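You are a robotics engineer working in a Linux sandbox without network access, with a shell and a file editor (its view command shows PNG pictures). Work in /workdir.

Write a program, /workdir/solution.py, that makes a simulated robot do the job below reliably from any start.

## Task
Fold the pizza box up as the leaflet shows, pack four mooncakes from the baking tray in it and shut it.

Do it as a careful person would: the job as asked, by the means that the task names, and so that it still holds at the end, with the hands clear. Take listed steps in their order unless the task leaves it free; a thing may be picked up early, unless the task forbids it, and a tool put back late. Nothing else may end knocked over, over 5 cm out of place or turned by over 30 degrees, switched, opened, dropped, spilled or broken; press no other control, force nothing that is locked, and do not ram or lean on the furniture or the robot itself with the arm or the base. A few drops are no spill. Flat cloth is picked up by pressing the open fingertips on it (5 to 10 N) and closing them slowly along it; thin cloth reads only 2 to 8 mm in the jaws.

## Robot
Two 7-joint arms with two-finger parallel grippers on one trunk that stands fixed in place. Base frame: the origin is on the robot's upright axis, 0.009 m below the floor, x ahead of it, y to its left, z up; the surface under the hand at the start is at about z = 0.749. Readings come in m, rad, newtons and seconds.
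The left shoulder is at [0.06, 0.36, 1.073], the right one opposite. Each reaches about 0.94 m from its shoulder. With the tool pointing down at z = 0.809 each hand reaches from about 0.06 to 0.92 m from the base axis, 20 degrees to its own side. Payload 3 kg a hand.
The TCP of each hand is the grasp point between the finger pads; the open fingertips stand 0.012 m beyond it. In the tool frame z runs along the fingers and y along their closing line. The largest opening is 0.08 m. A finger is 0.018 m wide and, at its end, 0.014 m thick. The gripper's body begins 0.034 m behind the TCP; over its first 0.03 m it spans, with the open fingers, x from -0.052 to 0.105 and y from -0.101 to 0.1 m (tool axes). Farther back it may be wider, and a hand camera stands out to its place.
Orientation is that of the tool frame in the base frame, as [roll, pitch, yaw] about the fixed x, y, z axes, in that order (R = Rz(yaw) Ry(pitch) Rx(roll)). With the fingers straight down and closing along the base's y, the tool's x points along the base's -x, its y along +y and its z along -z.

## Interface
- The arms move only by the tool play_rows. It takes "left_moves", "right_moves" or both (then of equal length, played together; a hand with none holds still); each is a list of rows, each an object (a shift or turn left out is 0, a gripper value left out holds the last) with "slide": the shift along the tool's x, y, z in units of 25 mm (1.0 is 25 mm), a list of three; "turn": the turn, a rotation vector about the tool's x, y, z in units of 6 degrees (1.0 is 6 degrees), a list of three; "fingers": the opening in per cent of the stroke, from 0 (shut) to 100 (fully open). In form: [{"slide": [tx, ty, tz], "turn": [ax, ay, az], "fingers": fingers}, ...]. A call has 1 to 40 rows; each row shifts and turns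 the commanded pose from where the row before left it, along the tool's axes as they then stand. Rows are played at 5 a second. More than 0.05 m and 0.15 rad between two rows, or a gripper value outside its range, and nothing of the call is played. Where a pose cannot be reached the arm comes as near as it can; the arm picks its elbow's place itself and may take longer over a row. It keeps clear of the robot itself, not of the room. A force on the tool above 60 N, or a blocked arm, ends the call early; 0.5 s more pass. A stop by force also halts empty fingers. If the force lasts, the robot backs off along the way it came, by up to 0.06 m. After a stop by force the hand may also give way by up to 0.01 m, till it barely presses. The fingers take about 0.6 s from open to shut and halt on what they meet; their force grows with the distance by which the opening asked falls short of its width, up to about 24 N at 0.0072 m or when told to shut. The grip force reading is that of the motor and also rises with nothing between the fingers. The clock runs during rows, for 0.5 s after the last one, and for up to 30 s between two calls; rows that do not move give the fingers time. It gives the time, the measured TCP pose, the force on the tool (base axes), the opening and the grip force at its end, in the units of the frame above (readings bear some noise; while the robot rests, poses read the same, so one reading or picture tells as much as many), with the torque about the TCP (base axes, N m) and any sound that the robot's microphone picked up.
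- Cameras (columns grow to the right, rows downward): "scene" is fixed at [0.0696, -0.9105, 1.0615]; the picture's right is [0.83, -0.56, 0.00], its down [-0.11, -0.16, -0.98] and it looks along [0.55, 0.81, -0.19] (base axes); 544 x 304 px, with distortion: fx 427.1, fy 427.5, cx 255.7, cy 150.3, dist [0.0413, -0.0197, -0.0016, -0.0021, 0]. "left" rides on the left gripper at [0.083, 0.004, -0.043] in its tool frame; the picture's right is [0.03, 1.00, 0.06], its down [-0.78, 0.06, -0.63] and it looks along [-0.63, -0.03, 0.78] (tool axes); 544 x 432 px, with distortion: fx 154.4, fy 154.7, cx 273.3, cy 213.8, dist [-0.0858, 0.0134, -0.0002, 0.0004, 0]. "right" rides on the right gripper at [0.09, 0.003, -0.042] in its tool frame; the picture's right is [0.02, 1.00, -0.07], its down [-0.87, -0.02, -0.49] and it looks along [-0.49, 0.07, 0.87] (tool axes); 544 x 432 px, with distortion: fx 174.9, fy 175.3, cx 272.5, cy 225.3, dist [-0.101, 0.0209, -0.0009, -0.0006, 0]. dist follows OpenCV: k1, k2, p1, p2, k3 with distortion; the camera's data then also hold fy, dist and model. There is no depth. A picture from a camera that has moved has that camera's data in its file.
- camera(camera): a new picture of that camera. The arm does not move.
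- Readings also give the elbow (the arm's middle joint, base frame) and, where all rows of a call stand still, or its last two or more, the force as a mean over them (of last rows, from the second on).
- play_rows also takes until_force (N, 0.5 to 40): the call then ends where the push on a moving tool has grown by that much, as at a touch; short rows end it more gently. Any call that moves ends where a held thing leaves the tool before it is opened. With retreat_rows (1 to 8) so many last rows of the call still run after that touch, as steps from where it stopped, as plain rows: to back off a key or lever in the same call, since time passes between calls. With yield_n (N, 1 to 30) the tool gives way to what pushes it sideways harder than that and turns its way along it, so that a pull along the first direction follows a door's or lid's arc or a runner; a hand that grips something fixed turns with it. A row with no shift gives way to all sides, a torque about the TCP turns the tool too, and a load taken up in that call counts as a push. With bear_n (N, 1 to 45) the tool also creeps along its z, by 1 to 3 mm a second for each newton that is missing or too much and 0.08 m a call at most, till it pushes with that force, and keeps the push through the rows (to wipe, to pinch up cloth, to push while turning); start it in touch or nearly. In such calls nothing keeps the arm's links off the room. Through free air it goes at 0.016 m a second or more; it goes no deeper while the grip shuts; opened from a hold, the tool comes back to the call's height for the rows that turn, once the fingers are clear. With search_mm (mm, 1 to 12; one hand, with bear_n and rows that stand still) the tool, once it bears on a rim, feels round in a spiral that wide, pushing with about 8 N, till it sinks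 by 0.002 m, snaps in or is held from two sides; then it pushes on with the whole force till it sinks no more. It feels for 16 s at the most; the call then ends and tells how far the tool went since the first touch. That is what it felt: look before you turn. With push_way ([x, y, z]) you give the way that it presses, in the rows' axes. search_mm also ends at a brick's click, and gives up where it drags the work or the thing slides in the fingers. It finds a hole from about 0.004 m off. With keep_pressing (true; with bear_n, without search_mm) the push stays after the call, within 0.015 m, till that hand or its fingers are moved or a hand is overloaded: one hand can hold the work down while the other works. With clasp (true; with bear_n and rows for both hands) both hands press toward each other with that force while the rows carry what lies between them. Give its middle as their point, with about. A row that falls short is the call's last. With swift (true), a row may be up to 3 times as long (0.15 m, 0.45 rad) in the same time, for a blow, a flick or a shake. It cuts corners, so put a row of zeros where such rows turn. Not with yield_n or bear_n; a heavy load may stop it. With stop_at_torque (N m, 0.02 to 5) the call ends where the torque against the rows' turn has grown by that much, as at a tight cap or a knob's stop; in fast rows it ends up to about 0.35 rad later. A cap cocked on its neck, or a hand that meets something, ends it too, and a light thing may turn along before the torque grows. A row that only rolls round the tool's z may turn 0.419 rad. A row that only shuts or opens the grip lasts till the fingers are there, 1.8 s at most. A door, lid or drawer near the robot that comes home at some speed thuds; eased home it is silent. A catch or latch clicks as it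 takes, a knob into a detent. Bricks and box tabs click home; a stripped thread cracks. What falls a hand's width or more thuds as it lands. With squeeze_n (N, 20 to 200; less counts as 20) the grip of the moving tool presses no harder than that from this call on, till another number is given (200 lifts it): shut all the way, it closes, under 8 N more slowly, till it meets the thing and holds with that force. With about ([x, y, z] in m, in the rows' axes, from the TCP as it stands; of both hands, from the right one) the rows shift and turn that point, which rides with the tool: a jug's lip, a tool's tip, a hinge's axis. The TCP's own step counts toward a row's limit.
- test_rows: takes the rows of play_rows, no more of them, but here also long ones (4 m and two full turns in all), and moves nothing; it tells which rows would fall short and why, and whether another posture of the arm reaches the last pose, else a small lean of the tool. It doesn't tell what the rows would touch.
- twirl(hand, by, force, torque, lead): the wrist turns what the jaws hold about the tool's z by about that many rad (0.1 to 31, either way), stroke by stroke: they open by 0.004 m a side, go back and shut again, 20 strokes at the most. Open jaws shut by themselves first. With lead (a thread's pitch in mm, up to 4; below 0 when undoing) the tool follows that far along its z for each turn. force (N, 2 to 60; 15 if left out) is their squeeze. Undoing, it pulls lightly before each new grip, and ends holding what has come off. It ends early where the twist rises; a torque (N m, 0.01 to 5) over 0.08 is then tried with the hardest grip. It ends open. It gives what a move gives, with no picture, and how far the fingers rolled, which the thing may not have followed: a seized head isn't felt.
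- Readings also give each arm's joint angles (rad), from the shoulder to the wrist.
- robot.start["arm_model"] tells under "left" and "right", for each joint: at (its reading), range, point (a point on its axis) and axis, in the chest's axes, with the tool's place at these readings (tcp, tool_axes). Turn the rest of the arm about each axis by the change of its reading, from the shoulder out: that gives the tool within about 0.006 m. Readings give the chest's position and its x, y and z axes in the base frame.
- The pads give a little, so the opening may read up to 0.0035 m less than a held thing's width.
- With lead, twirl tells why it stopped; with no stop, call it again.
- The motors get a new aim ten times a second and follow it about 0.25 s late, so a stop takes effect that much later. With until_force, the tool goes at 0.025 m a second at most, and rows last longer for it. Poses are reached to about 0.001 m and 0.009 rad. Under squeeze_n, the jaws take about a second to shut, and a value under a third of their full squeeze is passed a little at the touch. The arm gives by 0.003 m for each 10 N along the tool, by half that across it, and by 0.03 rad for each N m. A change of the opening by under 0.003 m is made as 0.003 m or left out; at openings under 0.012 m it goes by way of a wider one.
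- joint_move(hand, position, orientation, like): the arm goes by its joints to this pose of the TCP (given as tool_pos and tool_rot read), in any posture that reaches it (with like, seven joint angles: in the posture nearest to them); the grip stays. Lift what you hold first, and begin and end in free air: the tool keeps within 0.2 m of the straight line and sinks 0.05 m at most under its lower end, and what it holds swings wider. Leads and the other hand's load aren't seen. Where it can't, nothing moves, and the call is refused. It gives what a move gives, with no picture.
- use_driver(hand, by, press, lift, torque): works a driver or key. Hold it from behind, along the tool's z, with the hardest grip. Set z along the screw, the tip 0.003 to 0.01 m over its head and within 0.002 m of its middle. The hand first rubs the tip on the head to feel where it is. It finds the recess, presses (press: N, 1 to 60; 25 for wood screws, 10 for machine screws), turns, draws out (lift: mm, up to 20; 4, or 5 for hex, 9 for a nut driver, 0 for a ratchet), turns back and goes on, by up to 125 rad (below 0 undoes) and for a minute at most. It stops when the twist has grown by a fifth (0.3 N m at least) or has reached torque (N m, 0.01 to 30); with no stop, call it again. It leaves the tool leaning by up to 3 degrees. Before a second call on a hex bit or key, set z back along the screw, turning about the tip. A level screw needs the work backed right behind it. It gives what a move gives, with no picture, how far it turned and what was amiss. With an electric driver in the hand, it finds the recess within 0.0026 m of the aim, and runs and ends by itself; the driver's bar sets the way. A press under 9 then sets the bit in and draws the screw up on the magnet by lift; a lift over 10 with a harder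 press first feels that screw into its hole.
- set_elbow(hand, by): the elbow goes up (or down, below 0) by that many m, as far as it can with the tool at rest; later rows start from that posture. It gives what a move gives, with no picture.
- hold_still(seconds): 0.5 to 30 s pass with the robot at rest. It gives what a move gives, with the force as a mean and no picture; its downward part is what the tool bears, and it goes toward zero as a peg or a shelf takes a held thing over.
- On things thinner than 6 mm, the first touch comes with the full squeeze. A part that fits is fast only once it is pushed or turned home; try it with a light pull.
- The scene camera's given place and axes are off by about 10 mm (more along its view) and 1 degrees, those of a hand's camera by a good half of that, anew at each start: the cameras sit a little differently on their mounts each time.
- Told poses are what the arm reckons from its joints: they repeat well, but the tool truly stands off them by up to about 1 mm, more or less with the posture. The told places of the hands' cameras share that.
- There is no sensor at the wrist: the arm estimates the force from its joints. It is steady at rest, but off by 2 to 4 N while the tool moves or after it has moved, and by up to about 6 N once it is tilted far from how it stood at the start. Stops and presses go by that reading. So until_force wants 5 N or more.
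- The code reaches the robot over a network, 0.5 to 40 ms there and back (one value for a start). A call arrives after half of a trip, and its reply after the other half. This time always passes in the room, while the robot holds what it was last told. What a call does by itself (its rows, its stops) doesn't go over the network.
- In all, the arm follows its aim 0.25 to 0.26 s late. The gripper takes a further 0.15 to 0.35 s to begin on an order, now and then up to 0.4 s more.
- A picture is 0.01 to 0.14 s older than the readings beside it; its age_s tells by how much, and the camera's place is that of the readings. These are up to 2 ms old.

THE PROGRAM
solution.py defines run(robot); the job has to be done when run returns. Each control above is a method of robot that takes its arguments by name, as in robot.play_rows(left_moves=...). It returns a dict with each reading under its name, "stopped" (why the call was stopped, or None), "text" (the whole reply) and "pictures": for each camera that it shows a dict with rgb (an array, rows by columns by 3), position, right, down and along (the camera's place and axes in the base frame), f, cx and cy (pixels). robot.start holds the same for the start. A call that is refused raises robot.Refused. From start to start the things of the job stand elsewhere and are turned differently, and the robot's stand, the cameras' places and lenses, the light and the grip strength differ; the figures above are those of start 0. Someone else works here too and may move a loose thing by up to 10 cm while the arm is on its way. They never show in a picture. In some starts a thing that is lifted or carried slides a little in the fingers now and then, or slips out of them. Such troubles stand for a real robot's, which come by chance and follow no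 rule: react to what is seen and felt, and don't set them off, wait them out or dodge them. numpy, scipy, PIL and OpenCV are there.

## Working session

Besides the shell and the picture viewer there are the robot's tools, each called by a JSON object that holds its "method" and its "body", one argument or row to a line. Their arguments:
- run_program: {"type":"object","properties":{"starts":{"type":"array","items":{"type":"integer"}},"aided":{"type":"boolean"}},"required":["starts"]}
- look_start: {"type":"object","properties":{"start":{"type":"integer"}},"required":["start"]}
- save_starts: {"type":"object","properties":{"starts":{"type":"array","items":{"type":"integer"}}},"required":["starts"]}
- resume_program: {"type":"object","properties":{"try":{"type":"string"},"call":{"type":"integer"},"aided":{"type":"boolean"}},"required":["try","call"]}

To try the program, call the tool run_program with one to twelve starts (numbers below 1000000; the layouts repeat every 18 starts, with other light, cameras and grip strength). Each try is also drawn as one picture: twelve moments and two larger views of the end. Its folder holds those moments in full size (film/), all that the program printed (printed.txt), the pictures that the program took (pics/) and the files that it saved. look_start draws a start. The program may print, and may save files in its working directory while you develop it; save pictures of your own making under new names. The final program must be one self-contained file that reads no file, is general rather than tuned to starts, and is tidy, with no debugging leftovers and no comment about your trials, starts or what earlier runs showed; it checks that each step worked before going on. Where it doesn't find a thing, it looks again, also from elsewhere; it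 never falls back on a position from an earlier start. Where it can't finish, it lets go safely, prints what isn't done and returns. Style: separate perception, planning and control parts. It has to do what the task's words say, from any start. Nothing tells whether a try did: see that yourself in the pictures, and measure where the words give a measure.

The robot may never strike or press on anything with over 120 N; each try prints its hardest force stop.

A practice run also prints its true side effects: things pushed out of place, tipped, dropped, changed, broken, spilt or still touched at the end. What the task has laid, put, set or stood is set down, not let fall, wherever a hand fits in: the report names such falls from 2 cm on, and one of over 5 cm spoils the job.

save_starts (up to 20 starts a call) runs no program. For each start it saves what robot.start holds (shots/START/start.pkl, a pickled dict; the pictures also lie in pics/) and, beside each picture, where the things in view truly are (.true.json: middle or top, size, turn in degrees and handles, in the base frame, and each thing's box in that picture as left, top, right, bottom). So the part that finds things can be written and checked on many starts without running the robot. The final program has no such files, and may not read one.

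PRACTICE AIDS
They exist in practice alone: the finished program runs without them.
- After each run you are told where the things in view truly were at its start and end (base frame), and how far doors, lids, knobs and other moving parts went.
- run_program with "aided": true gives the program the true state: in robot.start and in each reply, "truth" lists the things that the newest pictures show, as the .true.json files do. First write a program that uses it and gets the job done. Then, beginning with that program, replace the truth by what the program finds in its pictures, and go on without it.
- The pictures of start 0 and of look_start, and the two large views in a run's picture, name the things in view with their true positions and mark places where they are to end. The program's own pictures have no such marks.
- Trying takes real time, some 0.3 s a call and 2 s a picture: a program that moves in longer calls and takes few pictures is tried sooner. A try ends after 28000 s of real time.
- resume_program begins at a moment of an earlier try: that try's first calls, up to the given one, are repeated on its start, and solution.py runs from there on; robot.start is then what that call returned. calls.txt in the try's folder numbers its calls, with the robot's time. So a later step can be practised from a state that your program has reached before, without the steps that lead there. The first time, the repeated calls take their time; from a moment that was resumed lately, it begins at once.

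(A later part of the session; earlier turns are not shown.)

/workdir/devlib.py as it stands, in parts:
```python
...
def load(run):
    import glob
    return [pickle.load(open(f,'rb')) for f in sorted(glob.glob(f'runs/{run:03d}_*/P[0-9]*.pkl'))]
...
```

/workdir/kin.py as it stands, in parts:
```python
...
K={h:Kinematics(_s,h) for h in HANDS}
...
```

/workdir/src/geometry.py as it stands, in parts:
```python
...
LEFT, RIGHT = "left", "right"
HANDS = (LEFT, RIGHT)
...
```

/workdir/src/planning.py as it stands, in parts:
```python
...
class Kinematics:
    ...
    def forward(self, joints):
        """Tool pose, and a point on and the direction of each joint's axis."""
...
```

```bash
cd /workdir && cat src/control.py src/job.py src/dev.py; cat mk.py
```

```text
# ---------------------------------------------------------------------------
# Control
# ---------------------------------------------------------------------------

ROWS_A_SECOND, ROWS_A_CALL = 5.0, 40


class Arms:
    """Plays paths of tool poses in the base frame and keeps the latest readings."""

    def __init__(self, robot, kinematics):
        self.robot = robot
        self.kinematics = kinematics
        self.reading = robot.start
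        self.aim = {hand: self.pose(hand) for hand in HANDS}
        self.clicks = 0

    def pose(self, hand):
        pose = shift(*np.multiply(self.reading[hand + "_tool_pos"], 1000.0))
        pose[:3, :3] = Rotation.from_euler("xyz", self.reading[hand + "_tool_rot"]).as_matrix()
        return pose

    def joints(self, hand):
        return np.array(self.reading[hand + "_joint angles"], float)

    def opening(self, hand):
        return 1000.0 * self.reading[hand + "_gripper_width"]

    def lag(self, hand):
        """How far the tool is held off its aim."""
        return self.pose(hand)[:3, 3] - self.aim[hand][:3, 3]

    def _note(self, reply):
        self.reading = reply
        self.clicks += reply["text"].count("click")

    def _rows(self, hand, poses):
        return [{"slide": (apply(inverse(a), b[:3, 3]) / 25.0).tolist(), "turn": (rotation_between(a, b) / 6.0).tolist()}
                for a, b in zip([self.aim[hand]] + poses, poses)]

    def move(self, paths, speed=200.0, spin=40.0, opening=None, **options):
        """Moves the hands along {hand: [poses]} at `speed` mm/s and `spin` degrees/s at most."""
        steps = cut_paths(self.aim, paths, speed / ROWS_A_SECOND, spin / ROWS_A_SECOND)
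        for first in range(0, len(next(iter(steps.values()))), ROWS_A_CALL):
            part = {hand: poses[first:first + ROWS_A_CALL] for hand, poses in steps.items()}
            rows = {hand + "_moves": self._rows(hand, poses) for hand, poses in part.items()}
            if opening is not None and first == 0:
                for moves in rows.values():
                    moves[0]["fingers"] = 100.0 * opening / FULL_OPENING
            self._note(self.robot.play_rows(**rows, **options))
            short = self.reading["stopped"] or ("out of reach" in self.reading["text"] and "out of reach")
            for hand, poses in part.items():
                self.aim[hand] = self.pose(hand) if short else poses[-1]
            if short:
                raise Stopped("a move ended early (%s)" % short)

    def grip(self, hand, opening):
        self._note(self.robot.play_rows(**{hand + "_moves": [{"fingers": 100.0 * opening / FULL_OPENING}, {}, {}]}))

    def wait(self, seconds):
        self._note(self.robot.hold_still(seconds=seconds))

    def reach(self, hand, pose, opening=None, swivel=None):
        """Goes straight to a pose; the wrist rolls the way round that its range allows."""
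        arm, start, swivel = self.kinematics[hand], self.aim[hand], swivel or SWIVEL[hand]
        roll = wrap(yaw_of(inverse(start) @ pose))
        needed = -arm.side * np.degrees(arm.solve(pose, swivel)[0][6] - self.joints(hand)[6])
        roll += 360.0 * round((needed - roll) / 360.0)
        self.move({hand: [blend(start, pose @ turn("z", -roll), share) @ turn("z", share * roll)
                          for share in (1 / 3, 2 / 3, 1.0)]}, opening=opening)
        if abs(arm.swivel(arm.forward(self.joints(hand))[1]) - swivel) > 4.0:
            self._note(self.robot.joint_move(
                hand=hand, position=(pose[:3, 3] / 1000.0).tolist(),
                orientation=Rotation.from_matrix(pose[:3, :3]).as_euler("xyz").tolist(),
                like=arm.solve(pose, swivel, self.joints(hand))[0].tolist()))

    def feel_down(self, hand, depth):
        """Lowers a hand until it touches, and gives the height of its tips there."""
        try:
            self.move({hand: [shift(z=-depth) @ self.aim[hand]]}, 15.0, until_force=7.0)
        except Stopped:
            self.move({hand: [shift(z=-2.5) @ self.aim[hand]]}, 15.0)
            if self.lag(hand)[2] > 1.3:
                return apply(self.pose(hand), TIP)[2]
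        raise Failed("the blank was not felt where it was seen")


class Eyes:
    """Takes the hands' pictures and keeps what has been learnt about the cameras' mounts."""

    def __init__(self, arms, pictures):
        self.arms = arms
        self.mounts = {hand: inverse(arms.pose(hand)) @ camera_pose(pictures[hand]) for hand in HANDS}
        self.corrections = {hand: np.zeros(6) for hand in HANDS}

    def view(self, hand, picture=None):
        arms, other = self.arms, RIGHT if hand == LEFT else LEFT
        hiding = [shape for each in HANDS for shape in gripper_shapes(arms.pose(each), arms.opening(each))]
        hiding += [middle + 1.15 * radius * BALL for middle, radius in zip(*arms.kinematics[other].balls(arms.joints(other)))]
        return View(picture or arms.robot.camera(camera=hand)["pictures"][hand], self.corrections[hand], hiding)

    def look_at(self, hand, target, bearing, slant, distance):
        self.arms.reach(hand, looking(self.mounts[hand], target, bearing, slant, distance), FULL_OPENING)
        return self.view(hand)


class Bench(Work):
    """Carries the steps out with the robot."""

    def __init__(self, arms, eyes, box):
        super().__init__(box, {hand: inverse(box.frame) @ arms.aim[hand] for hand in HANDS})
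        self.arms, self.eyes = arms, eyes
        self.slip = {}

    def _in_base(self, hand, pose):
        return self.box.frame @ pose @ self.slip.get(hand, np.eye(4))

    def believe(self, box):
        """Takes a new measure of the box; a hand that holds it goes on holding it where it does."""
        self.box = box
        for hand, aim in self.arms.aim.items():
            if hand in self.slip:
                self.slip[hand] = inverse(box.frame @ self.last[hand]) @ aim
            else:
                self.last[hand] = inverse(box.frame) @ aim

    def play(self, paths, speed, spin=40.0, opening=None):
        self.arms.move({hand: [self._in_base(hand, pose) for pose in path] for hand, path in paths.items()},
                       speed, spin, opening)
        super().play(paths, speed, spin, opening)

    def reach(self, hand, pose, opening=None, swivel=None):
        self.arms.reach(hand, self._in_base(hand, pose), opening, swivel)
        super().reach(hand, pose, opening)

    def carry(self, route):
        paths = {hand: [frame @ inverse(self.box.frame) @ self.arms.aim[hand] for frame in route] for hand in HANDS}
        self.arms.move(paths, 60.0, 15.0)
        self.box = Box(route[-1], self.box.angles)

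    def grip(self, hand, opening):
        self.arms.grip(hand, opening)
        self.last[hand] = self.last[hand] @ self.slip.pop(hand, np.eye(4))
        super().grip(hand, opening)

    def pinch(self, hand, part, thickness=(1.5, 5.0)):
        self.arms.grip(hand, 0.0)
        self.slip.setdefault(hand, np.eye(4))
        super().pinch(hand, part, thickness)
        self.require(thickness[0] < self.arms.opening(hand) < thickness[1], "the fingers missed the " + part)

    def wait(self, seconds):
        self.arms.wait(seconds)

    def look(self, hands, spread=()):
        views = [self.eyes.view(hand) for hand in hands]
        box, _, share = fit_outline(views, self.box, {"x": 3.0, "y": 3.0, "yaw": 1.5, **dict(spread)})
        self.require(share > 0.4, "the box does not look as it should")
        self.believe(box)
        return share

    def require(self, condition, problem):
        if not condition:
            raise Failed(problem)
# ---------------------------------------------------------------------------
# The job
# ---------------------------------------------------------------------------

ROUGH_TABLE = 740.0
PARKED = {LEFT: tool((490, 330, 1030), 180), RIGHT: tool((490, -560, 1030), 180)}


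class Job:
    def __init__(self, robot):
        self.kinematics = {hand: Kinematics(robot.start, hand) for hand in HANDS}
        self.arms = Arms(robot, self.kinematics)
        self.eyes = Eyes(self.arms, robot.start["pictures"])
        self.table = self.scene = self.work = self.cake = None

    def stages(self):
        walls = [(raise_front,), (lock_front,)]
        sides = [(crease_sides,), (raise_sides,), (fold_front_ears,)]
        closing = [(raise_lid,), (visit_slots,), (shut_lid,)]
        return [
            ("find the things", self.survey),
            ("lay the blank ready", lambda: self.lay_out(sides + walls)),
            ("crease the sides", lambda: crease_sides(self.work)),
            ("raise the sides", lambda: raise_sides(self.work)),
            ("fold the front ears in", lambda: fold_front_ears(self.work)),
            ("raise the front wall", lambda: self.perform(walls, 1)),
            ("lock the inner wall", lambda: lock_front(self.work)),
            ("fold the back ears in", lambda: self.perform([(fold_back_ear, FAR), (fold_back_ear, NEAR)])),
            ("crease the back wall and the far wing", lambda: self.perform([(crease_back,)])),
            ("crease the near wing", lambda: self.perform([(crease_near_wing,)])),
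            ("crease the flap", lambda: self.perform([(crease_flap,), (lay_lid_down,)])),
            ("square the wings", lambda: self.perform([(square_wing, FAR), (square_wing, NEAR)])),
            ("raise the back wall", lambda: self.perform(closing, 1)),
            ("pack the cakes", self.pack),
            ("shut the lid", lambda: shut_lid(self.work)),
            ("check", self.check),
        ]

    def find_blank(self):
        """Rough frame of the blank, from where the hands are or else from other places."""
        views = [self.eyes.view(hand) for hand in HANDS]
        for y in (-250.0, -450.0, -50.0):
            frame, score = search_blank(views, ROUGH_TABLE)
            if score > 0.45:
                return frame
            self.arms.reach(LEFT, PARKED[LEFT])
            views.append(self.eyes.look_at(RIGHT, (540.0, y, ROUGH_TABLE), 180, 18, 360))
        raise Failed("the blank was not found")

    def survey(self):
        """Finds the table, the blank, the leaflet and the tray, and how the cameras sit on the hands."""
        arms, eyes, frame = self.arms, self.eyes, self.find_blank()
        arms.reach(LEFT, PARKED[LEFT])
        x, y, _ = apply(frame, (-40, 0, 0))
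        arms.reach(RIGHT, tool((np.clip(530.0, x - 50, x + 50), y, ROUGH_TABLE + 45), 190), 0.0)
        self.table = arms.feel_down(RIGHT, 65.0) - CARD
        arms.move({RIGHT: [shift(z=100) @ arms.aim[RIGHT]]})
        y = frame[1, 3]
        views = [eyes.look_at(RIGHT, (535.0, y - 70, self.table), *sight)
                 for sight in ((350, 5, 270), (270, 15, 330), (130, 15, 290), (180, 18, 350))]
        views.append(eyes.look_at(RIGHT, (800.0, -100.0, self.table + 100), 180, 55, 350))
        arms.reach(RIGHT, PARKED[RIGHT])
        views += [eyes.view(RIGHT), eyes.look_at(LEFT, (560.0, y + 370, self.table), 180, 20, 330),
                  eyes.look_at(LEFT, (760.0, 0.0, self.table + 100), 165, 55, 380)]
        views += [eyes.look_at(LEFT, (510.0, max(y - 20, -200.0), self.table), *sight)
                  for sight in ((20, 10, 260), (90, 25, 330), (170, 20, 330))]
        box, _, share = fit_outline(views, Box(search_blank(views, self.table)[0]), {"x": 20.0, "y": 20.0, "yaw": 5.0},
                                    list(eyes.corrections.values()))
        if share < 0.8:
            raise Failed("the blank does not look the same from all sides")
        leaflet, score = search_leaflet(views, self.table)
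        if score < 0.45:
            raise Failed("the leaflet was not found")
        edges = [search_table_edge(views, self.table, 0.0, PLAN[..., 0] < box.frame[0, 3]),
                 search_table_edge(views, self.table, 90.0, PLAN[..., 1] < box.frame[1, 3] - 350.0)]
        if edges[0][1] < 0.3:
            raise Failed("the table's edge was not found")
        cakes = [middle for middle, _ in search_cakes(views, self.table)]
        above = eyes.look_at(LEFT, (*np.median(cakes, axis=0), self.table), 180, 10, 280)
        tray, score = search_tray([above], self.table, cakes)
        if score < 0.3:
            raise Failed("the baking tray was not found")
        self.scene = Scene([edge for edge, score in edges if score > 0.3], leaflet, tray)
        self.work = Bench(arms, eyes, box)

    def lay_out(self, steps):
        """Slides the flat blank to where there is room for the first steps."""
        work = self.work
        goal = choose_place(self.kinematics, self.scene, work, steps, held=False)
        for _ in range(4):
            if np.allclose(work.box.frame, goal):
                return
            slide_blank(work, *plan_slide(self.kinematics, self.scene, work.box, goal))

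    def perform(self, steps, count=None):
        """Takes the held box to where the steps have room, and does the first `count` of them."""
        work = self.work
        goal = choose_place(self.kinematics, self.scene, work, steps, held=True)
        if not np.allclose(work.box.frame, goal, atol=0.01):
            work.carry([shift(z=4) @ blend(work.box.frame, goal, share) for share in (0.0,) + QUARTERS] + [goal])
        for step, *arguments in steps[:count]:
            step(work, *arguments)

    def pack(self):
        work, arms, eyes = self.work, self.arms, self.eyes
        work.grip(LEFT, 30.0)
        work.by(LEFT, (0, 0, 110))
        work.reach(LEFT, tool((-60, -20, 170), 190), FULL_OPENING)
        work.look([LEFT], {"back": 6.0})
        for number, slot in enumerate(SLOTS):
            middle = self.scene.tray[:3, 3]
            views = [eyes.look_at(LEFT, middle, 180, 10, 230)]
            feet = [(*foot, self.table + TRAY_FLOOR) for foot, score in search_cakes(views, self.table, 4) if score > 0.45
                    and np.linalg.norm(foot - middle[:2]) < 130]
            if self.cake is None:
                views += [eyes.look_at(LEFT, middle, *sight) for sight in ((200, 30, 170), (110, 20, 160))]
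                cakes, _, share = fit_outline(views, Cakes(feet), {"radius": 2.0, "height": 2.0, **{(axis, k): 5.0 for axis in "xy" for k in range(len(feet))}})
                self.cake = cakes
                print("cakes", cakes.radius * 2, cakes.height, share)
            cakes = Cakes(feet, self.cake.radius, self.cake.height)
            width = 2 * cakes.radius + 1.0
            chosen, bearing = choose_cake(self.kinematics, self.scene, cakes)
            for _ in range(4):
                arms.reach(LEFT, tool((*cakes.feet[chosen, :2], self.table + 50), bearing), FULL_OPENING)
                before = cakes.feet[chosen]
                view = eyes.view(LEFT)
                feet = [(*foot, self.table + TRAY_FLOOR) for foot, score in search_cakes([view], self.table, 4) if score > 0.35]
                cakes, _, share = fit_outline([view], Cakes(feet, cakes.radius, cakes.height), {(axis, k): 5.0 for axis in "xy" for k in range(len(feet))})
                chosen = np.linalg.norm(cakes.feet - before, axis=1).argmin()
                print("cake", cakes.feet[chosen], before, share)
                if np.linalg.norm(cakes.feet[chosen] - before) < 4.0:
                    break
                chosen, bearing = choose_cake(self.kinematics, self.scene, cakes)
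            at = tool((*cakes.feet[chosen, :2], self.table + 13.5), bearing)
            arms.move({LEFT: [shift(z=22) @ at] * 4}, opening=width + 10)
            arms.move({LEFT: [at]}, 60.0)
            arms.grip(LEFT, arms.opening(LEFT) - round(arms.opening(LEFT) - width + 4.4) + 0.35)
            eyes.view(LEFT)
            arms.move({LEFT: [shift(z=57) @ at]}, 100.0)
            eyes.view(LEFT)
            work.reach(LEFT, tool((*slot, 70), slot_bearing(slot)))
            eyes.view(LEFT)
            work.go(LEFT, [tool((*slot, 12.5), slot_bearing(slot))], 60)
            work.grip(LEFT, width + 6)
            work.by(LEFT, (0, 0, 90), 100)

    def check(self):
        work = self.work
        work.by(RIGHT, (150, 0, 60))
        work.by(LEFT, (-20, 0, 50))
        work.reach(LEFT, tool((-60, -120, 150), 240, 15, 240), FULL_OPENING)
        work.look([LEFT], {"back": 3.0, "lid": 6.0})


def choose_cake(kinematics, scene, cakes):
    """Number of the cake that is easiest to take, and the bearing of the hand for it."""
    options = [(number, bearing) for number in range(len(cakes.feet)) for bearing in range(40, 221, 10)]
    frames = np.array([flat_pose(*cakes.feet[number], bearing) for number, bearing in options])
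    trial = Rehearsal(kinematics, Scene(scene.edges, scene.leaflet, shift(z=-100) @ scene.tray), frames, None)
    trial.reach(LEFT, tool((0, 0, 9), 0))
    trial._settle(1.0)
    others = np.abs(apply(inverse(frames), cakes.feet)[..., :2])
    gaps = np.linalg.norm((np.abs(others - (0.0, cakes.radius + 12.5)) - (9.0, 8.0)).clip(0), axis=2) - cakes.radius
    gaps[others.max(axis=2) < 1.0] = np.inf
    cost = trial.lack + np.clip(1.0 - gaps.min(axis=1) / 12.0, 0.0, None) ** 2 + 0.0005 * np.abs(yaw_of(frames) % 360 - 160)
    return options[cost.argmin()]
import pickle, base64, time
np.set_printoptions(precision=1,suppress=True,linewidth=200)
NAMES={'left side':'LS','right side':'RS','left front ear':'LFE','right front ear':'RFE','front wall':'FW','wall top':'WT','inner wall':'IW','left back ear':'LBE','right back ear':'RBE','back wall':'BW','lid':'LID','left lid wing':'LW','right lid wing':'RW','lid flap':'FL'}
MINE=dict(zip(['far side','near side','far front ear','near front ear','front','top','inner','far back ear','near back ear','back','lid','far wing','near wing','flap'],NAMES))
LOG=[]
def log(*a): LOG.append(' '.join(map(str,a))); open('log.txt','a').write(LOG[-1]+'\n')
class Spy:
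    def __init__(s,robot,n0=0):
        s._r=robot; s.cakes=[]; s.n=n0; s.T={}; s.live=set(); s.k=0; s.start=robot.start; s.Refused=robot.Refused; s.last=robot.start; s._u(robot.start); s.job=None
    def _u(s,r):
        if 'truth' in r:
            s.live=set(); s.cakes=[t for t in r['truth'] if t['name']=='mooncake']
            for t in r['truth']:
                k=t['name'].replace('pizza box ',''); s.T[k]=t; s.live.add(k)
    def __getattr__(s,name):
        f=getattr(s._r,name)
        def g(**kw):
            s.n+=1; r=f(**kw); s._u(r)
            if name=='camera':
                w=s.job and s.job.work
                pickle.dump({**r,'state':{k:v for k,v in s.last.items() if k not in('pictures','truth')},'n':s.n,'box':w and (w.box.frame,w.box.angles),'mounts':s.job.eyes.corrections},open('P%03d.pkl'%s.n,'wb'))
            elif 'left_tool_pos' in r: s.last=r
            return r
        return g
def ang(s):
    T=s.T; w=s.job.work
    if 'pizza box' not in T or not w: return ''
    b=T['pizza box']; d=apply(inverse(w.box.frame),np.array(b['centre'])*1000)
    hide='LS RS LFE RFE FW WT IW'.split() if w.box.angles['top']>80 else []
    return '#%.0f,%.0f,%.0f y%.0f t%s '%(*d,wrap(b['yaw']+90-yaw_of(w.box.frame)),b['tilt'])+' '.join(f"{v}{'' if k in s.live else '~'}{T[k]['now']:.0f}" for k,v in NAMES.items() if k in T and abs(T[k]['now'])>1.5 and v not in hide)
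def show(a,h):
    s=a.robot; B=s.job.work.box.frame if s.job.work else np.eye(4); R=B[:3,:3].T; f=lambda v,n=0:','.join(f'{x:.{n}f}' for x in v)
    ex=[l[:150] for l in a.reading['text'].split('\n') if l and not l.startswith(('time','left_','right_','chest','left joints','right joints'))]
    log(s.n,h[0],f(apply(inverse(B)@a.pose(h),TIP)),'e',f(R@a.lag(h),1),'F',f(R@a.reading[h+'_ft_force']),'w%.0f'%a.opening(h),ang(s),*ex)
def wrapm(cls,name,after):
    o=getattr(cls,name)
    def g(s,*a,**k):
        try: return o(s,*a,**k)
        finally: after(s,*a,**k)
    setattr(cls,name,g)
wrapm(Arms,'move',lambda s,p,*a,**k:[show(s,h) for h in p])
wrapm(Arms,'grip',lambda s,h,*a:show(s,h))
wrapm(Arms,'wait',lambda s,t:log(s.robot.n,'wait',ang(s.robot)))
_fit=fit_outline
def fit_outline(*a,**k):
    global FIT
    FIT=_fit(*a,**k); return FIT
def looked(w,hands,spread=(),*a,**k):
    s=w.arms.robot; log(s.n,'LOOK %.2f'%FIT[2],ang(s).split(' t')[0],*['%s=%.0f(%s)±%.0f'%(NAMES[MINE[k]],FIT[0].angles[k],'%.0f'%s.T[MINE[k]]['now'] if MINE[k] in s.live else '?',FIT[1][k]) for k in spread if k in MINE])
wrapm(Bench,'look',looked)
def run(robot):
    st=pickle.loads(base64.b64decode(STATE)) if STATE else None
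    spy=Spy(robot,st['n'] if st else 0)
    if st:
        job=Job.__new__(Job); spy.job=job; job.work=None; spy.T={**st['T'],**spy.T}; spy.start=spy.last=st['reading']
        job.kinematics={h:Kinematics(st['start'],h) for h in HANDS}; job.arms=Arms(spy,job.kinematics); job.arms.aim=st['aim']
        job.eyes=Eyes.__new__(Eyes); job.eyes.arms=job.arms; job.eyes.__dict__.update(st['eyes']); job.table=st['table']; job.scene=Scene(*st['scene']); job.cake=st['cake'] and Cakes(*st['cake'])
        job.work=Bench(job.arms,job.eyes,Box(*st['box'])); job.work.__dict__.update(st['work']); start=st['start']
    else:
        job=Job(spy); spy.job=job; start={k:v for k,v in robot.start.items() if k in('arm_model','chest position','chest axes')}
    t0=time.time()
    for i,(name,stage) in enumerate(job.stages()):
        if st and i<st['i']: continue
        if i>UPTO: break
        w=job.work
        if w:
            pickle.dump(dict(i=i,n=spy.n,T=spy.T,start=start,reading={k:v for k,v in job.arms.reading.items() if k not in('pictures','truth')},aim=job.arms.aim,eyes={k:v for k,v in job.eyes.__dict__.items() if k!='arms'},table=job.table,scene=(job.scene.edges,job.scene.leaflet,job.scene.tray),cake=job.cake and (job.cake.feet,job.cake.radius,job.cake.height),box=(w.box.frame,w.box.angles),work={k:v for k,v in w.__dict__.items() if k not in('arms','eyes','box')}),open('mark_%d.pkl'%i,'wb'))
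        log('==',i,name,spy.n,place_of(w.box.frame) if w else '')
        try: stage()
        except (Failed,robot.Refused) as e:
            log('FAILED',e); print('FAILED',i,name,e); print('\n'.join(LOG[-4:-1]))
            for c in ('left','right','scene'): spy.camera(camera=c)
            return
    print('done',LOG[-1])
#!/usr/bin/env python3
"""mk.py [final | upto [rundir stage]] -> solution.py"""
import sys,glob,base64,pickle,os
src='\n\n'.join(open(f'src/{p}.py').read() for p in ['geometry','model','perception','planning','steps','control','job'])
if sys.argv[1:2]!=['final']:
    st=''
    if len(sys.argv)>2:
        b=open(f'runs/{sys.argv[2]}/mark_{sys.argv[3]}.pkl','rb').read(); st=base64.b64encode(b).decode(); print('resume',sys.argv[2],pickle.loads(b)['n'])
    src+='\n\n'+open('src/dev.py').read()+f'\nSTATE={st!r}\nUPTO={sys.argv[1] if len(sys.argv)>1 else 99}\n'+(open('tmp/extra.py').read() if os.path.exists('tmp/extra.py') else '')
open('solution.py','w').write(src); compile(src,'s','exec')
```

```bash
cd /workdir && cat src/perception.py; cat kin.py; cat tmp/plan.py; cat q
```

```text
# ---------------------------------------------------------------------------
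# Perception
# ---------------------------------------------------------------------------

PICTURE = (680, 520)


def nudge(pose, change):
    """`pose` shifted and turned in its own axes by six small numbers."""
    step = shift(*change[:3])
    step[:3, :3] = Rotation.from_rotvec(np.radians(change[3:])).as_matrix()
    return pose @ step


def sample(image, pixels):
    pixels = np.asarray(pixels, np.float32)
    return cv2.remap(image, pixels[..., 0], pixels[..., 1], cv2.INTER_LINEAR, borderMode=cv2.BORDER_REPLICATE)


def white_of(colours):
    """Colour of the commonest bright and nearly grey surface."""
    tint = np.log(colours[:, 0] / colours[:, 2])
    counts, bins = np.histogram(tint, np.arange(-0.4, 0.42, 0.02), weights=colours.min(axis=1) ** 3)
    peak = bins[ndimage.gaussian_filter1d(counts, 1.0).argmax()] + 0.01
    return np.median(colours[np.abs(tint - peak) < 0.04], axis=0)


def camera_pose(picture):
    pose = shift(*np.multiply(picture["position"], 1000.0))
    pose[:3, :3] = np.transpose([picture["right"], picture["down"], picture["along"]])
    return pose


class View:
    """A picture of a hand's camera, freed of distortion and colour cast.

    `mount` corrects the camera's told pose; `hiding` lists the robot's convex parts.
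    """

    def __init__(self, picture, mount, hiding):
        self.mount = mount
        self.told = camera_pose(picture)
        self.focal = picture["f"]
        self.centre = np.array(PICTURE) / 2.0
        lens = np.array([[self.focal, 0, picture["cx"] - 0.5],
                         [0, picture.get("fy", self.focal), picture["cy"] - 0.5], [0, 0, 1]])
        ideal = np.array([[self.focal, 0, self.centre[0]], [0, self.focal, self.centre[1]], [0, 0, 1]])
        column, row = cv2.initUndistortRectifyMap(lens, np.array(picture.get("dist", np.zeros(5)), float), None,
                                                  ideal, PICTURE, cv2.CV_32FC1)
        height, width, _ = picture["rgb"].shape
        rgb = cv2.remap(picture["rgb"].astype(np.float32), column, row, cv2.INTER_CUBIC).clip(1.0)
        inside = ndimage.binary_erosion((column > 1) & (column < width - 2) & (row > 1) & (row < height - 2))
        self.clear = (inside & (self.cover(hiding) == 0)).astype(np.float32)
        self.rgb = rgb / white_of(cv2.blur(rgb, (5, 5))[self.clear > 0][::7])
        smooth = cv2.GaussianBlur(self.rgb, (0, 0), 1.0) + 0.03
        self.grey = self.rgb.mean(axis=2)
        self.warmth = np.log(smooth[..., 0] / smooth[..., 2])

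    @property
    def pose(self):
        return nudge(self.told, self.mount)

    def project(self, points):
        local = apply(inverse(self.pose), points)
        depth = np.maximum(local[..., 2:], 0.02 * np.linalg.norm(local, axis=-1, keepdims=True))
        return local[..., :2] / depth * self.focal + self.centre

    def cover(self, shapes, zoom=1):
        """Mask of the pixels that convex shapes cover."""
        mask = np.zeros((PICTURE[1] * zoom, PICTURE[0] * zoom), np.uint8)
        pose = self.pose
        for shape in shapes:
            if ((shape - pose[:3, 3]) @ pose[:3, 2]).max() > 0:
                corners = np.round(self.project(shape) * zoom * 8).astype(np.int32)
                cv2.fillConvexPoly(mask, cv2.convexHull(corners), 1, shift=3)
        return mask

    def read(self, image, points):
        """Values of `image` at a grid of base-frame points; NaN where they are not in view."""
        pixels = self.project(points)
        return np.where(sample(self.clear, pixels) > 0.99, sample(image, pixels), np.nan)


CELL = 4.0
PLAN = np.dstack(np.meshgrid(np.arange(150.0, 1100.0, CELL), np.arange(-1000.0, 700.0, CELL), 0.0, indexing="ij"))


def from_above(views, z, measure):
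    """Mean over the views of a measure of their pixels, on the level plan at height z."""
    layers = np.array([view.read(measure(view), PLAN + (0.0, 0.0, z)) for view in views])
    return (np.nansum(layers, axis=0) / (np.isfinite(layers).sum(axis=0) + 0.1)).astype(np.float32)


def warmer_than(level):
    return lambda view: np.clip((view.warmth - level) / 0.1, -1.0, 1.0)


def darker_than_around(view):
    return np.clip((0.8 - view.grey / ndimage.maximum_filter(cv2.blur(view.grey, (3, 3)), 15).clip(0.1, 1.1)) / 0.15, -1.0, 1.0)


def stencil(shapes, width=0.0):
    """Mask of polygons about the middle of a square of plan cells, grown by `width`."""
    half = int(max(np.abs(shape).max() for shape in shapes) * 1.42 / CELL) + 12
    mask = np.zeros((2 * half + 1, 2 * half + 1), np.uint8)
    for shape in shapes:
        cv2.fillPoly(mask, [np.round((np.array(shape)[:, ::-1] / CELL + half) * 16).astype(np.int32)], 1, shift=4)
    return (ndimage.distance_transform_edt(mask == 0) * CELL <= width).astype(np.float32)


def contrast(inside, whole):
    """Pattern that scores 1 where `inside` is 1 and the rest of `whole` is -1."""
    return (inside / inside.sum() - (whole - inside) / (whole - inside).sum()) / 2


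def best_match(pairs, yaws, z):
    """Frame in which the patterns of (plan, pattern) pairs match best, and their mean score."""
    best = (None, -np.inf)
    for yaw in yaws:
        score = 0.0
        for plan, pattern in pairs:
            spin = cv2.getRotationMatrix2D((len(pattern) // 2,) * 2, float(yaw), 1.0)
            score += cv2.filter2D(plan, -1, cv2.warpAffine(pattern, spin, pattern.shape),
                                  borderType=cv2.BORDER_CONSTANT) / len(pairs)
        if score.max() > best[1]:
            x, y, _ = PLAN[np.unravel_index(score.argmax(), score.shape)]
            best = flat_pose(x, y, z, yaw), score.max()
    return best


def search_blank(views, table):
    shapes = [outline for *_, outline in PANELS.values()]
    brown = from_above(views, table + CARD, warmer_than(Box.warmth))
    return best_match([(brown, contrast(stencil(shapes), stencil(shapes, 32.0)))], range(-180, 180, 3), table)


def search_leaflet(views, table):
    """Frame at the middle of the leaflet's foot, with x to its back, by the rows of its drawings."""
    pairs = []
    for up, warmth, drawings in LEAFLET_ROWS:
        back = up * sin(LEAFLET_LEAN)
        whole = stencil([[(back, -LEAFLET_HALF), (back, LEAFLET_HALF)]], CELL)
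        across = (np.arange(len(whole)) - len(whole) // 2) * CELL
        drawn = np.any([np.abs(across - middle) < half for middle, half in drawings], axis=0)
        pairs.append((from_above(views, table + up * cos(LEAFLET_LEAN), warmer_than(warmth)),
                      contrast(whole * drawn, whole)))
    return best_match(pairs, range(-60, 61, 2), table)


def search_table_edge(views, table, inward, within):
    """Frame on an edge of the table, by the step in brightness; its x points about to the bearing `inward`."""
    layers = [view.read(np.log(cv2.blur(view.grey, (2, 2)) + 0.05), PLAN + (0.0, 0.0, table)) for view in views]
    slopes = np.tanh(np.tensordot((cos(inward), sin(inward)), np.gradient(layers, axis=(1, 2)), 1) / 0.06)
    rise = np.nansum(slopes, axis=0) / (np.isfinite(slopes).sum(axis=0) + 0.7) * within
    line = stencil([[(0.0, -400.0), (0.0, 400.0)]])
    return best_match([(rise.astype(np.float32), line / line.sum())], inward + np.arange(-25.0, 25.1, 0.5), table)


def search_cakes(views, table, count=4, warmth=0.75):
    """Rough middles of the likeliest cakes, with their scores."""
    golden = from_above(views, table + CAKE_TOP - 5.0, warmer_than(warmth))
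    disc = [[(0.0, 0.0)]]
    score = cv2.filter2D(golden, -1, contrast(stencil(disc, 22.0), stencil(disc, 34.0)))
    found = []
    for _ in range(count):
        middle = PLAN[np.unravel_index(score.argmax(), score.shape)]
        found.append((middle[:2], score.max()))
        score[np.linalg.norm(PLAN - middle, axis=2) < 40.0] = -1.0
    return found


def search_tray(views, table, cakes):
    """Frame of the baking tray, by its dark rim round the cakes."""
    dark = from_above(views, table + 7.0, darker_than_around)
    dark[np.linalg.norm(PLAN[..., :2] - np.median(cakes, axis=0), axis=2) > 190.0] = 0.0
    core = [strip(14.0 - TRAY_HALF[0], TRAY_HALF[1] - 14.0, TRAY_HALF[0] - 14.0, TRAY_HALF[1] - 14.0)]
    rim, surround = (stencil(core, width) - stencil(core, 4.0) for width in (16.0, 40.0))
    return best_match([(dark, contrast(rim, surround))], range(0, 180, 3), table)


def silhouette(view, box):
    """Marks of the box that lie on its outline in a view: panels, points, pixels and outward normals."""
    parts, marks, ways = box.marks
    covered = view.cover(box.slabs(), zoom=2).astype(np.float32)
    under, over, ahead = (view.project(box.carry(parts, marks + offset))
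                          for offset in (0.0, box.through, ways))
    across = (ahead - under)[:, ::-1] * (1.0, -1.0)
    across /= np.linalg.norm(across, axis=1, keepdims=True) + 1e-9
    found = []
    for normals in (across, -across):
        upper = (((over - under) * normals).sum(axis=1) > 0)[:, None]
        pixels = np.where(upper, over, under)
        probes = pixels[:, None] + np.array([-3.0, -1.5, 1.2, 2.5, 4.0])[:, None] * normals[:, None]
        keep = (np.all((sample(covered, 2 * probes) > 0.5) == (True, True, False, False, False), axis=1)
                & np.all(sample(view.clear, probes) > 0.99, axis=1))
        found.append((parts[keep], (marks + upper * box.through)[keep], pixels[keep], normals[keep]))
    return [np.concatenate(column) for column in zip(*found)]


def trace_edge(view, pixels, normals, reach, warmth):
    """How far along each normal the brown ends; NaN where it does not within `reach` pixels."""
    steps = np.arange(-reach - 4.0, reach + 4.1, 0.5)
    probes = pixels[:, None] + steps[:, None] * normals[:, None]
    brown = np.clip((sample(view.warmth, probes) - warmth) / 0.3 + 0.5, 0.0, 1.0)
    drop = ndimage.correlate1d(brown, np.r_[np.ones(7), 0.0, -np.ones(7)] / 7.0, mode="nearest")
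    drop *= (ndimage.minimum_filter1d(sample(view.clear, probes), 13) > 0.99) & (np.abs(steps) <= reach)
    rough = (drop * (1.0 - 0.3 * np.abs(steps) / reach)).argmax(axis=1)
    slope = np.abs(ndimage.gaussian_filter1d(sample(view.grey, probes), 1.4, order=1, mode="nearest"))
    peak = (slope * (np.abs(steps - steps[rough, None]) <= 2.0)).argmax(axis=1)
    weight = slope ** 3 * (np.abs(steps - steps[peak, None]) <= 1.5) + 1e-12
    return np.where(drop[np.arange(len(rough)), rough] > 0.45, weight @ steps / weight.sum(axis=1), np.nan)


def fit_outline(views, box, spread, mounts=(), reaches=(14.0, 8.0, 4.0, 3.0)):
    """Fits the box's outline to the views.

    `spread` tells what may change (see Box.changed) and by about how much; the camera corrections
    in `mounts` are adjusted too.  Gives the box, the uncertainty left and the share of outline found.
    """
    scale = np.r_[list(spread.values()), np.tile((5.0, 5.0, 5.0, 0.7, 0.7, 0.7), len(mounts))]
    values = np.concatenate([np.zeros(len(spread)), *mounts]) / scale

    def settle(values):
        for mount, correction in zip(mounts, (values * scale)[len(spread):].reshape(-1, 6)):
            mount[:] = correction
        return box.changed(dict(zip(spread, values * scale)))

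    def misses(values):
        trial = settle(values)
        return np.concatenate([[0.0]] + [((view.project(trial.carry(panels, points)) - seen) * normals).sum(axis=1)
                                         for view, panels, points, seen, normals in matches])

    for reach in reaches:
        matches, expected = [], 1
        for view in views:
            panels, points, pixels, normals = silhouette(view, settle(values))
            if len(panels):
                offsets = trace_edge(view, pixels, normals, reach, box.warmth)
                ok = np.isfinite(offsets)
                matches.append((view, panels[ok], points[ok], pixels[ok] + offsets[ok, None] * normals[ok], normals[ok]))
                expected += len(panels)
        for tolerance in (reach / 2.0, reach / 3.0, reach / 4.0):
            miss = misses(values)
            slopes = np.transpose([(misses(values + step) - miss) / 0.01 for step in 0.01 * np.eye(len(values))])
            weighted = slopes.T * 0.25 / (1.0 + (miss / tolerance) ** 2)
            information = weighted @ slopes + np.eye(len(values))
            values = values - np.linalg.solve(information, weighted @ miss + values)
    doubt = dict(zip(spread, np.sqrt(np.diag(np.linalg.inv(information))) * scale))
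    return settle(values), doubt, np.sum(np.abs(misses(values)) < 1.5) / expected
import pickle
exec(open('/workdir/src/geometry.py').read())
import os
if os.path.exists('/workdir/src/model.py'): exec(open('/workdir/src/model.py').read())
exec(open('/workdir/src/planning.py').read())
np.set_printoptions(precision=2,suppress=True,linewidth=200)
_s=pickle.load(open('/workdir/shots/0/start.pkl','rb'))
K={h:Kinematics(_s,h) for h in HANDS}
for _k in K.values(): _k.limits[3,1]=2.95
def gap(ql,qr):
    a,ra=K[LEFT].balls(ql); b,rb=K[RIGHT].balls(qr)
    d=np.linalg.norm(a[:,None]-b,axis=2)-ra[:,None]-rb
    return round(d.min()),tuple(int(i) for i in np.unravel_index(d.argmin(),d.shape))
def follow(k,q,pose): return k.solve(pose,None,q)[0]
exec(open('/workdir/src/steps.py').read())
exec(open('/workdir/src/perception.py').read())
def rpose(r,h):
    p=shift(*np.multiply(r[h+'_tool_pos'],1000.)); p[:3,:3]=Rotation.from_euler('xyz',r[h+'_tool_rot']).as_matrix(); return p
import glob
def hiding(st,h):
    hide=[s for k in HANDS for s in gripper_shapes(rpose(st,k),1000*st[k+'_gripper_width'])]
    o=LEFT if h==RIGHT else RIGHT
    return hide+[m+1.15*r*BALL for m,r in zip(*K[o].balls(np.array(st[o+'_joint angles'])))]
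def views(d,mounts=None):
    out=[]; mounts=mounts or {h:np.zeros(6) for h in HANDS}
    for f in sorted(glob.glob(f'/workdir/runs/{d}/P[0-9]*.pkl')):
        p=pickle.load(open(f,'rb')); (h,pic),=p['pictures'].items()
        if h=='scene': continue
        v=View(pic,mounts[h],hiding(p['state'],h)); v.hand=h; v.n=p['n']; v.raw=pic; v.truth=p.get('truth',[]); v.state=p['state']; v.T={t['name'].replace('pizza box ',''):t for t in v.truth}; out.append(v)
    return out
def tile(ims,cols,out='/workdir/tmp/a.png',scale=1):
    ims=list(ims)
    while len(ims)%cols: ims.append(ims[0]*0)
    a=np.vstack([np.hstack(ims[i:i+cols]) for i in range(0,len(ims),cols)])
    if scale!=1: a=cv2.resize(a,None,fx=scale,fy=scale,interpolation=cv2.INTER_AREA if scale<1 else cv2.INTER_CUBIC)
    cv2.imwrite(out,a[...,::-1] if a.ndim==3 else a)
def vis(v): return np.ascontiguousarray(np.clip(v.rgb*190*(0.5+0.5*v.clear[...,None]),0,255).astype('uint8'))
def surveyed(d,z):
    M={h:np.zeros(6) for h in HANDS}; V=views(d,M)
    box,_,sh=fit_outline(V,Box(search_blank(V,z)[0]),dict(x=20,y=20,yaw=5),list(M.values()))
    T={}
    for v in V: T.update(v.T)
    return V,box,T
import warnings; warnings.simplefilter("ignore")
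def layout(s):
    L=pickle.load(open(f'/workdir/tmp/layout{s}.pkl','rb')); return L,Scene([L['edge']],L['leaflet'],L['tray'])
class Loud(Rehearsal):
    def _settle(s,w):
        s.worst={k:min(np.min(v),getattr(s,'worst',{}).get(k,np.inf)) for k,v in s.room.items()}; Rehearsal._settle(s,w)
    def cost(s,*a): s.worst={}; return Rehearsal.cost(s,*a)
    def _stand(s,hand,pose,swivel=None):
        Rehearsal._stand(s,hand,pose,swivel)
        if not hasattr(s,'log'): s.log=[]
        q=s.joints[hand][0]; k=K[hand]; m=np.degrees(np.minimum(q-k.limits[:,0],k.limits[:,1]-q)); c,r=s.balls[hand]; cl=s.scene.clearance(c[0])-r
        s.log.append((round(m.min()),hand[0]+str(m.argmin()+1)+'+-'[int(q[m.argmin()]<k.limits[m.argmin()].mean())],tuple(pose[:3,3].round().astype(int).tolist()),'sw%d'%k.swivel(k.forward(q)[1]),round(cl.min()),int(cl.argmin())))
from kin import *
import time,sys
G=[[(crease_sides,),(raise_sides,),(fold_front_ears,)],[(raise_front,),(lock_front,)],[(fold_back_ear,FAR),(fold_back_ear,NEAR)],[(crease_back,)],[(crease_near_wing,)],[(crease_flap,),(lay_lid_down,),(square_wing,FAR),(square_wing,NEAR)],[(raise_lid,),(visit_slots,),(shut_lid,)]]
def tight(R): return ' '.join('%s%.0f'%(k[:2],np.min(v)) for k,v in R.worst.items() if np.min(v)<.6*R.ROOM[k])
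for s in map(int,sys.argv[1:]):
    L,sc=layout(s); W=Work(Box(L['blank'])); t=time.time(); print(s,*place_of(L['blank']).round().astype(int),end=' ')
    for i,g in enumerate(G):
        F=choose_place(K,sc,W,g+(G[1] if i==0 else []),i>0)
        if not np.allclose(F,W.box.frame): print('|%d>'%i,*place_of(F).round().astype(int),end=' ')
        for _ in range(3*(i==0)):
            if np.allclose(F,W.box.frame): break
            side,b,route=plan_slide(K,sc,W.box,F); R=Loud(K,sc,W.box.frame[None],W.box); R.cost(slide_blank,side,b,[r[None] for r in route]); print('slide',side,*map(int,b),tight(R),end=' '); W.box=Box(route[-1])
        W.box=Box(F,W.box.angles); R=Loud(K,sc,F[None],W.box,W.last,W.opening)
        for st in g:
            R.cost(*st); st[0](W,*st[1:])
            if tight(R): print('[%s %s]'%(st[0].__name__,tight(R)),end=' ')
    print('%.0fs'%(time.time()-t))
#!/bin/bash
cd /workdir && PYTHONPATH=$PYTHONPATH:/workdir python3 "$@"
```

```bash
cd /workdir && ls runs | tail -3; sed -n '/== 1/,$p' runs/056_start9/log.txt | cut -c1-170
```

```text
055_start4
055_start9
056_start9
== 1 lay the blank ready 45 [ 528.6 -245.4  -66.4]
46 l -161,-96,110 e 0.2,-0.4,-0.1 F 1,-0,1 w0 #1,0,1 y0 t0 
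48 r 155,119,110 e -0.2,0.0,0.4 F 1,1,-1 w0 #1,0,1 y0 t0 
51 LOOK 0.92 #1,-0,1 y0
52 l -162,-96,14 e -0.3,-0.3,-0.7 F 0,0,2 w0 #1,-0,1 y0 t0 
52 r 154,119,15 e -0.3,0.0,0.3 F 1,0,-0 w0 #1,-0,1 y0 t0 
53 l -162,-96,0 e -0.3,-0.6,-0.1 F 2,-0,1 w0 #1,-0,1 y0 t0 
53 r 155,118,-0 e -0.1,-0.2,-0.6 F -0,-0,2 w0 #1,-0,1 y0 t0 
54 l -205,-3,0 e -0.2,0.0,-0.1 F 0,-1,-1 w0 #-14,-27,1 y-36 t0 
54 r 176,-23,0 e 0.0,-0.2,0.1 F 0,0,1 w0 #-14,-27,1 y-36 t0 
55 l -162,-96,15 e -0.2,-0.4,-0.5 F 2,-0,-2 w0 #5,0,1 y2 t0 
55 r 155,119,14 e -0.2,-0.0,-0.6 F 1,1,-1 w0 #5,0,1 y2 t0 
56 l -161,-97,129 e 0.4,-1.4,-0.6 F 0,1,2 w0 #5,0,1 y2 t0 
56 r 154,118,130 e -0.2,-0.3,0.4 F 2,0,-1 w0 #5,0,1 y2 t0 
== 2 crease the sides 56 [ 499.  -238.  -103.5]
57 l -150,-20,190 e 0.4,-0.2,0.1 F 1,-0,1 w80 #5,0,1 y2 t0 
59 r 171,70,170 e 0.7,0.4,0.4 F 1,1,-1 w80 #5,0,1 y2 t0 
62 LOOK 1.00 #0,-1,1 y0
63 r 10,100,21 e 0.1,-0.2,0.0 F 2,0,-1 w80 #0,-1,1 y0 t0 
64 l -10,-152,19 e 0.2,0.1,-0.5 F 1,-1,-1 w0 #0,-1,1 y0 t0 
65 r 9,102,3 e -0.8,1.5,11.4 F 3,-5,25 w80 #-1,2,1 y0 t0 
66 l -10,-140,0 e 0.4,-2.2,0.5 F -0,-4,2 w0 #-2,3,1 y0 t0 
67 l -10,-76,136 e 0.2,-2.3,1.3 F -2,-6,2 w0 #-1,25,56 y0 t42 LS42 RS6 FW2 BW14
68 wait #-1,25,56 y0 t42 LS42 RS6 FW2 BW14
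69 l -10,-148,62 e 0.3,-0.5,0.7 F -1,0,0 w0 #-1,5,16 y0 t11 LS11 FW2 BW2
70 l -49,-116,26 e 0.8,-0.0,0.3 F -1,-0,1 w60 #-1,5,16 y0 t11 LS11 FW2 BW2
71 l -47,-82,72 e 0.7,-1.3,1.1 F 1,-3,1 w61 #-2,7,26 y0 t18 LS18 FW2 BW5
72 l -47,-79,72 e 0.5,2.0,1.3 F 2,4,1 w3 #-2,9,29 y-1 t20 LS20 RS31 FW3 BW5
73 r 10,100,71 e 0.4,-0.2,0.1 F 1,0,-0 w80 #-3,8,29 y0 t20 LS20 RS34 BW4
74 l -48,-88,18 e 0.2,0.1,2.0 F 0,0,4 w3 #-2,2,1 y0 t0 LS20 RS63
== 3 raise the sides 74 [ 498.6 -243.  -102.3]
75 r 50,95,100 e 0.4,0.3,-0.0 F -0,1,1 w60 #-3,3,1 y0 t0 LS20 RS63
77 LOOK 0.72 #-1,0,1 y0 LS=19(20)±2 RS=64(63)±4
78 r 50,110,7 e 0.1,-0.1,0.2 F 1,0,1 w60 #-1,0,1 y0 t0 LS20 RS64
79 r 51,62,38 e 0.6,1.1,0.1 F 3,6,-1 w61 #0,-4,1 y0 t0 LS73 RS65
80 r 51,62,40 e 0.8,1.1,1.7 F 2,5,3 w25 #1,-3,1 y-1 t0 LS96 RS65
81 r 53,82,17 e -0.0,0.2,0.5 F 1,4,0 w24 #2,-2,1 y-1 t0 LS69 RS64
82 r 52,81,17 e -1.3,-0.5,1.2 F -2,-0,1 w3 #1,-0,1 y0 t0 LS89 RS64
83 l -46,-90,18 e -0.5,0.7,1.7 F 0,2,4 w50 #3,0,1 y0 t0 LS89 RS36
84 r 53,82,17 e 0.1,0.4,3.3 F 2,-1,6 w3 #3,0,1 y0 t0 LS89 RS36
85 l -46,-116,25 e -0.8,-0.6,0.3 F -0,0,0 w50 #3,0,1 y0 t0 LS89 RS36
86 l -46,-125,60 e -0.3,0.6,0.4 F -1,1,-1 w50 #3,0,1 y0 t0 LS89 RS36
87 l -21,-150,13 e -0.5,0.0,1.0 F -0,-0,1 w0 #3,0,1 y0 t0 LS89 RS36
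88 l -20,-67,27 e -0.2,-1.3,3.5 F -1,-5,8 w0 #4,2,1 y0 t0 LS90 RS137
89 wait #4,2,1 y0 t0 LS90 RS139 RFE-6 RBE-7
90 l -20,-125,36 e -0.3,1.0,0.7 F -0,1,1 w0 #3,1,1 y0 t0 LS90 RS81
== 4 fold the front ears in 90 [ 501.5 -240.5 -102. ]
91 l -150,-50,131 e -0.1,-0.3,1.3 F 2,-1,-0 w80 #3,0,1 y0 t0 LS90 RS81
92 LOOK 0.99 #0,0,1 y-0 RS=81(81)±1 RFE=-1(-1)±1 RBE=0(?)±10
93 l -119,-130,25 e 0.5,0.1,1.2 F -0,0,1 w0 #0,0,1 y-0 t0 LS90 RS81
94 l -87,-47,28 e -0.6,0.2,1.0 F -1,0,1 w0 #0,0,1 y-0 t0 LS90 RS85 RFE103
95 wait #0,0,1 y-0 t0 LS89 RS85 RFE103
96 l -125,-83,24 e -0.0,0.2,1.1 F 1,-1,2 w0 #0,0,1 y-0 t0 LS89 RS80 RFE56
97 l -126,-83,83 e -0.5,0.3,0.4 F 1,1,1 w0 #0,0,1 y-0 t0 LS89 RS80 RFE56
98 l -120,110,26 e 0.1,0.4,1.6 F 1,0,1 w0 #0,0,1 y-0 t0 LS89 RS80 RFE56
99 l -87,42,21 e -0.2,0.2,1.1 F 0,1,0 w0 #1,-1,1 y1 t0 LS89 RS80 LFE104 RFE56
100 wait #1,-1,1 y1 t0 LS89 RS80 LFE103 RFE56
101 l -125,78,20 e 0.2,-0.2,0.9 F -0,0,2 w0 #0,0,1 y-0 t0 LS89 RS80 LFE56 RFE56
102 l -126,78,81 e -0.7,-0.4,1.0 F 1,1,1 w0 #0,0,1 y-0 t0 LS89 RS80 LFE56 RFE56
== 5 raise the front wall 102 [ 500.7 -243.5 -101.8]
103 l -42,114,81 e -0.7,-0.4,1.3 F 1,1,1 w0 #64,11,1 y-13 t0 LS89 RS80 LFE56 RFE56
103 r 131,78,17 e 0.3,-0.2,2.9 F 0,-0,9 w3 #64,11,1 y-13 t0 LS89 RS80 LFE56 RFE56
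104 l -190,60,131 e 0.0,-0.3,1.2 F -1,-0,2 w0 #0,0,1 y-0 t0 LS89 RS80 LFE56 RFE~56
105 r 50,87,62 e -0.1,0.1,0.3 F 2,-1,-4 w3 #-1,2,27 y-0 t14 LS54 RS~80 LFE56 RFE56
106 l -185,20,119 e -0.3,0.0,1.3 F 0,0,1 w50 #-1,2,27 y-0 t14 LS54 RS~80 LFE56 RFE56
108 l -185,41,36 e -0.7,-0.0,-0.1 F 0,2,2 w50 #-1,2,27 y-0 t14 LS54 RS~80 LFE56 RFE56
109 l -152,35,62 e -4.6,0.8,0.2 F -7,-0,1 w51 #3,4,26 y-0 t15 LS54 RS~80 LFE56 RFE56 FW8 WT9 IW9
110 l -148,35,63 e -0.8,0.1,0.6 F 0,1,3 w3 #2,2,25 y1 t15 LS53 RS~80 LFE56 RFE56 FW14 WT19 IW22
111 l -136,41,51 e -1.9,0.9,0.7 F -3,-0,3 w3 #2,-0,2 y1 t0 LS67 RS~80 LFE59 RFE61 FW36 WT13 IW13
111 r 51,88,16 e 1.4,1.0,2.7 F 7,-0,5 w3 #2,-0,2 y1 t0 LS67 RS~80 LFE59 RFE61 FW36 WT13 IW13
112 l -87,40,74 e 0.0,0.0,0.0 F -2,1,5 w3 #2,-1,1 y1 t0 LS67 RS70 LFE87 RFE87 FW84 WT8 IW7 left hand out of reach, approached as far as the arm can: row 9 (row 9: the arm
FAILED a move ended early (out of reach)
```

```bash
cd /workdir && cat > tmp/q.py <<'E'
from kin import *
for f in sorted(glob.glob('runs/056_start9/P1*.pkl'))[:1]:
    p=pickle.load(open(f,'rb')); st=p['state']
    for h in HANDS:
        q=np.array(st[h+'_joint angles']); pose,pts,ax=K[h].forward(q); print(h,q,np.linalg.norm(pts[4]-pts[0]))
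    print([l for l in st['text'].split('\n') if 'reach' in l])
print(K[LEFT].limits)
q=np.array(st['left_joint angles'])
for q4 in np.arange(0.2,1.6,0.1):
    q[3]=q4; pts=K[LEFT].forward(q)[1]; print(round(q4,1),round(np.linalg.norm(pts[4]-pts[0])),end='; ')
E
./q tmp/q.py
```

```text
left [ 0.93  1.34 -0.09  0.53 -0.04  1.34  0.49] 718.996327068946
right [-1.29  1.11  1.04  2.12 -0.72  0.87 -0.86] 490.00657237319086
['left hand out of reach, approached as far as the arm can: row 9 (row 9: the arm is stretched; short by 0.003 m and 0.035 rad)']
[[-2.86  2.86]
 [-1.73  1.73]
 [-2.86  2.86]
 [ 0.1   2.95]
 [-2.86  2.86]
 [-0.58  3.12]
 [-3.65  2.08]]
0.2 713; 0.3 717; 0.4 719; 0.5 719; 0.6 718; 0.7 715; 0.8 710; 0.9 703; 1.0 694; 1.1 684; 1.2 672; 1.3 658; 1.4 643; 1.5 626; 
```

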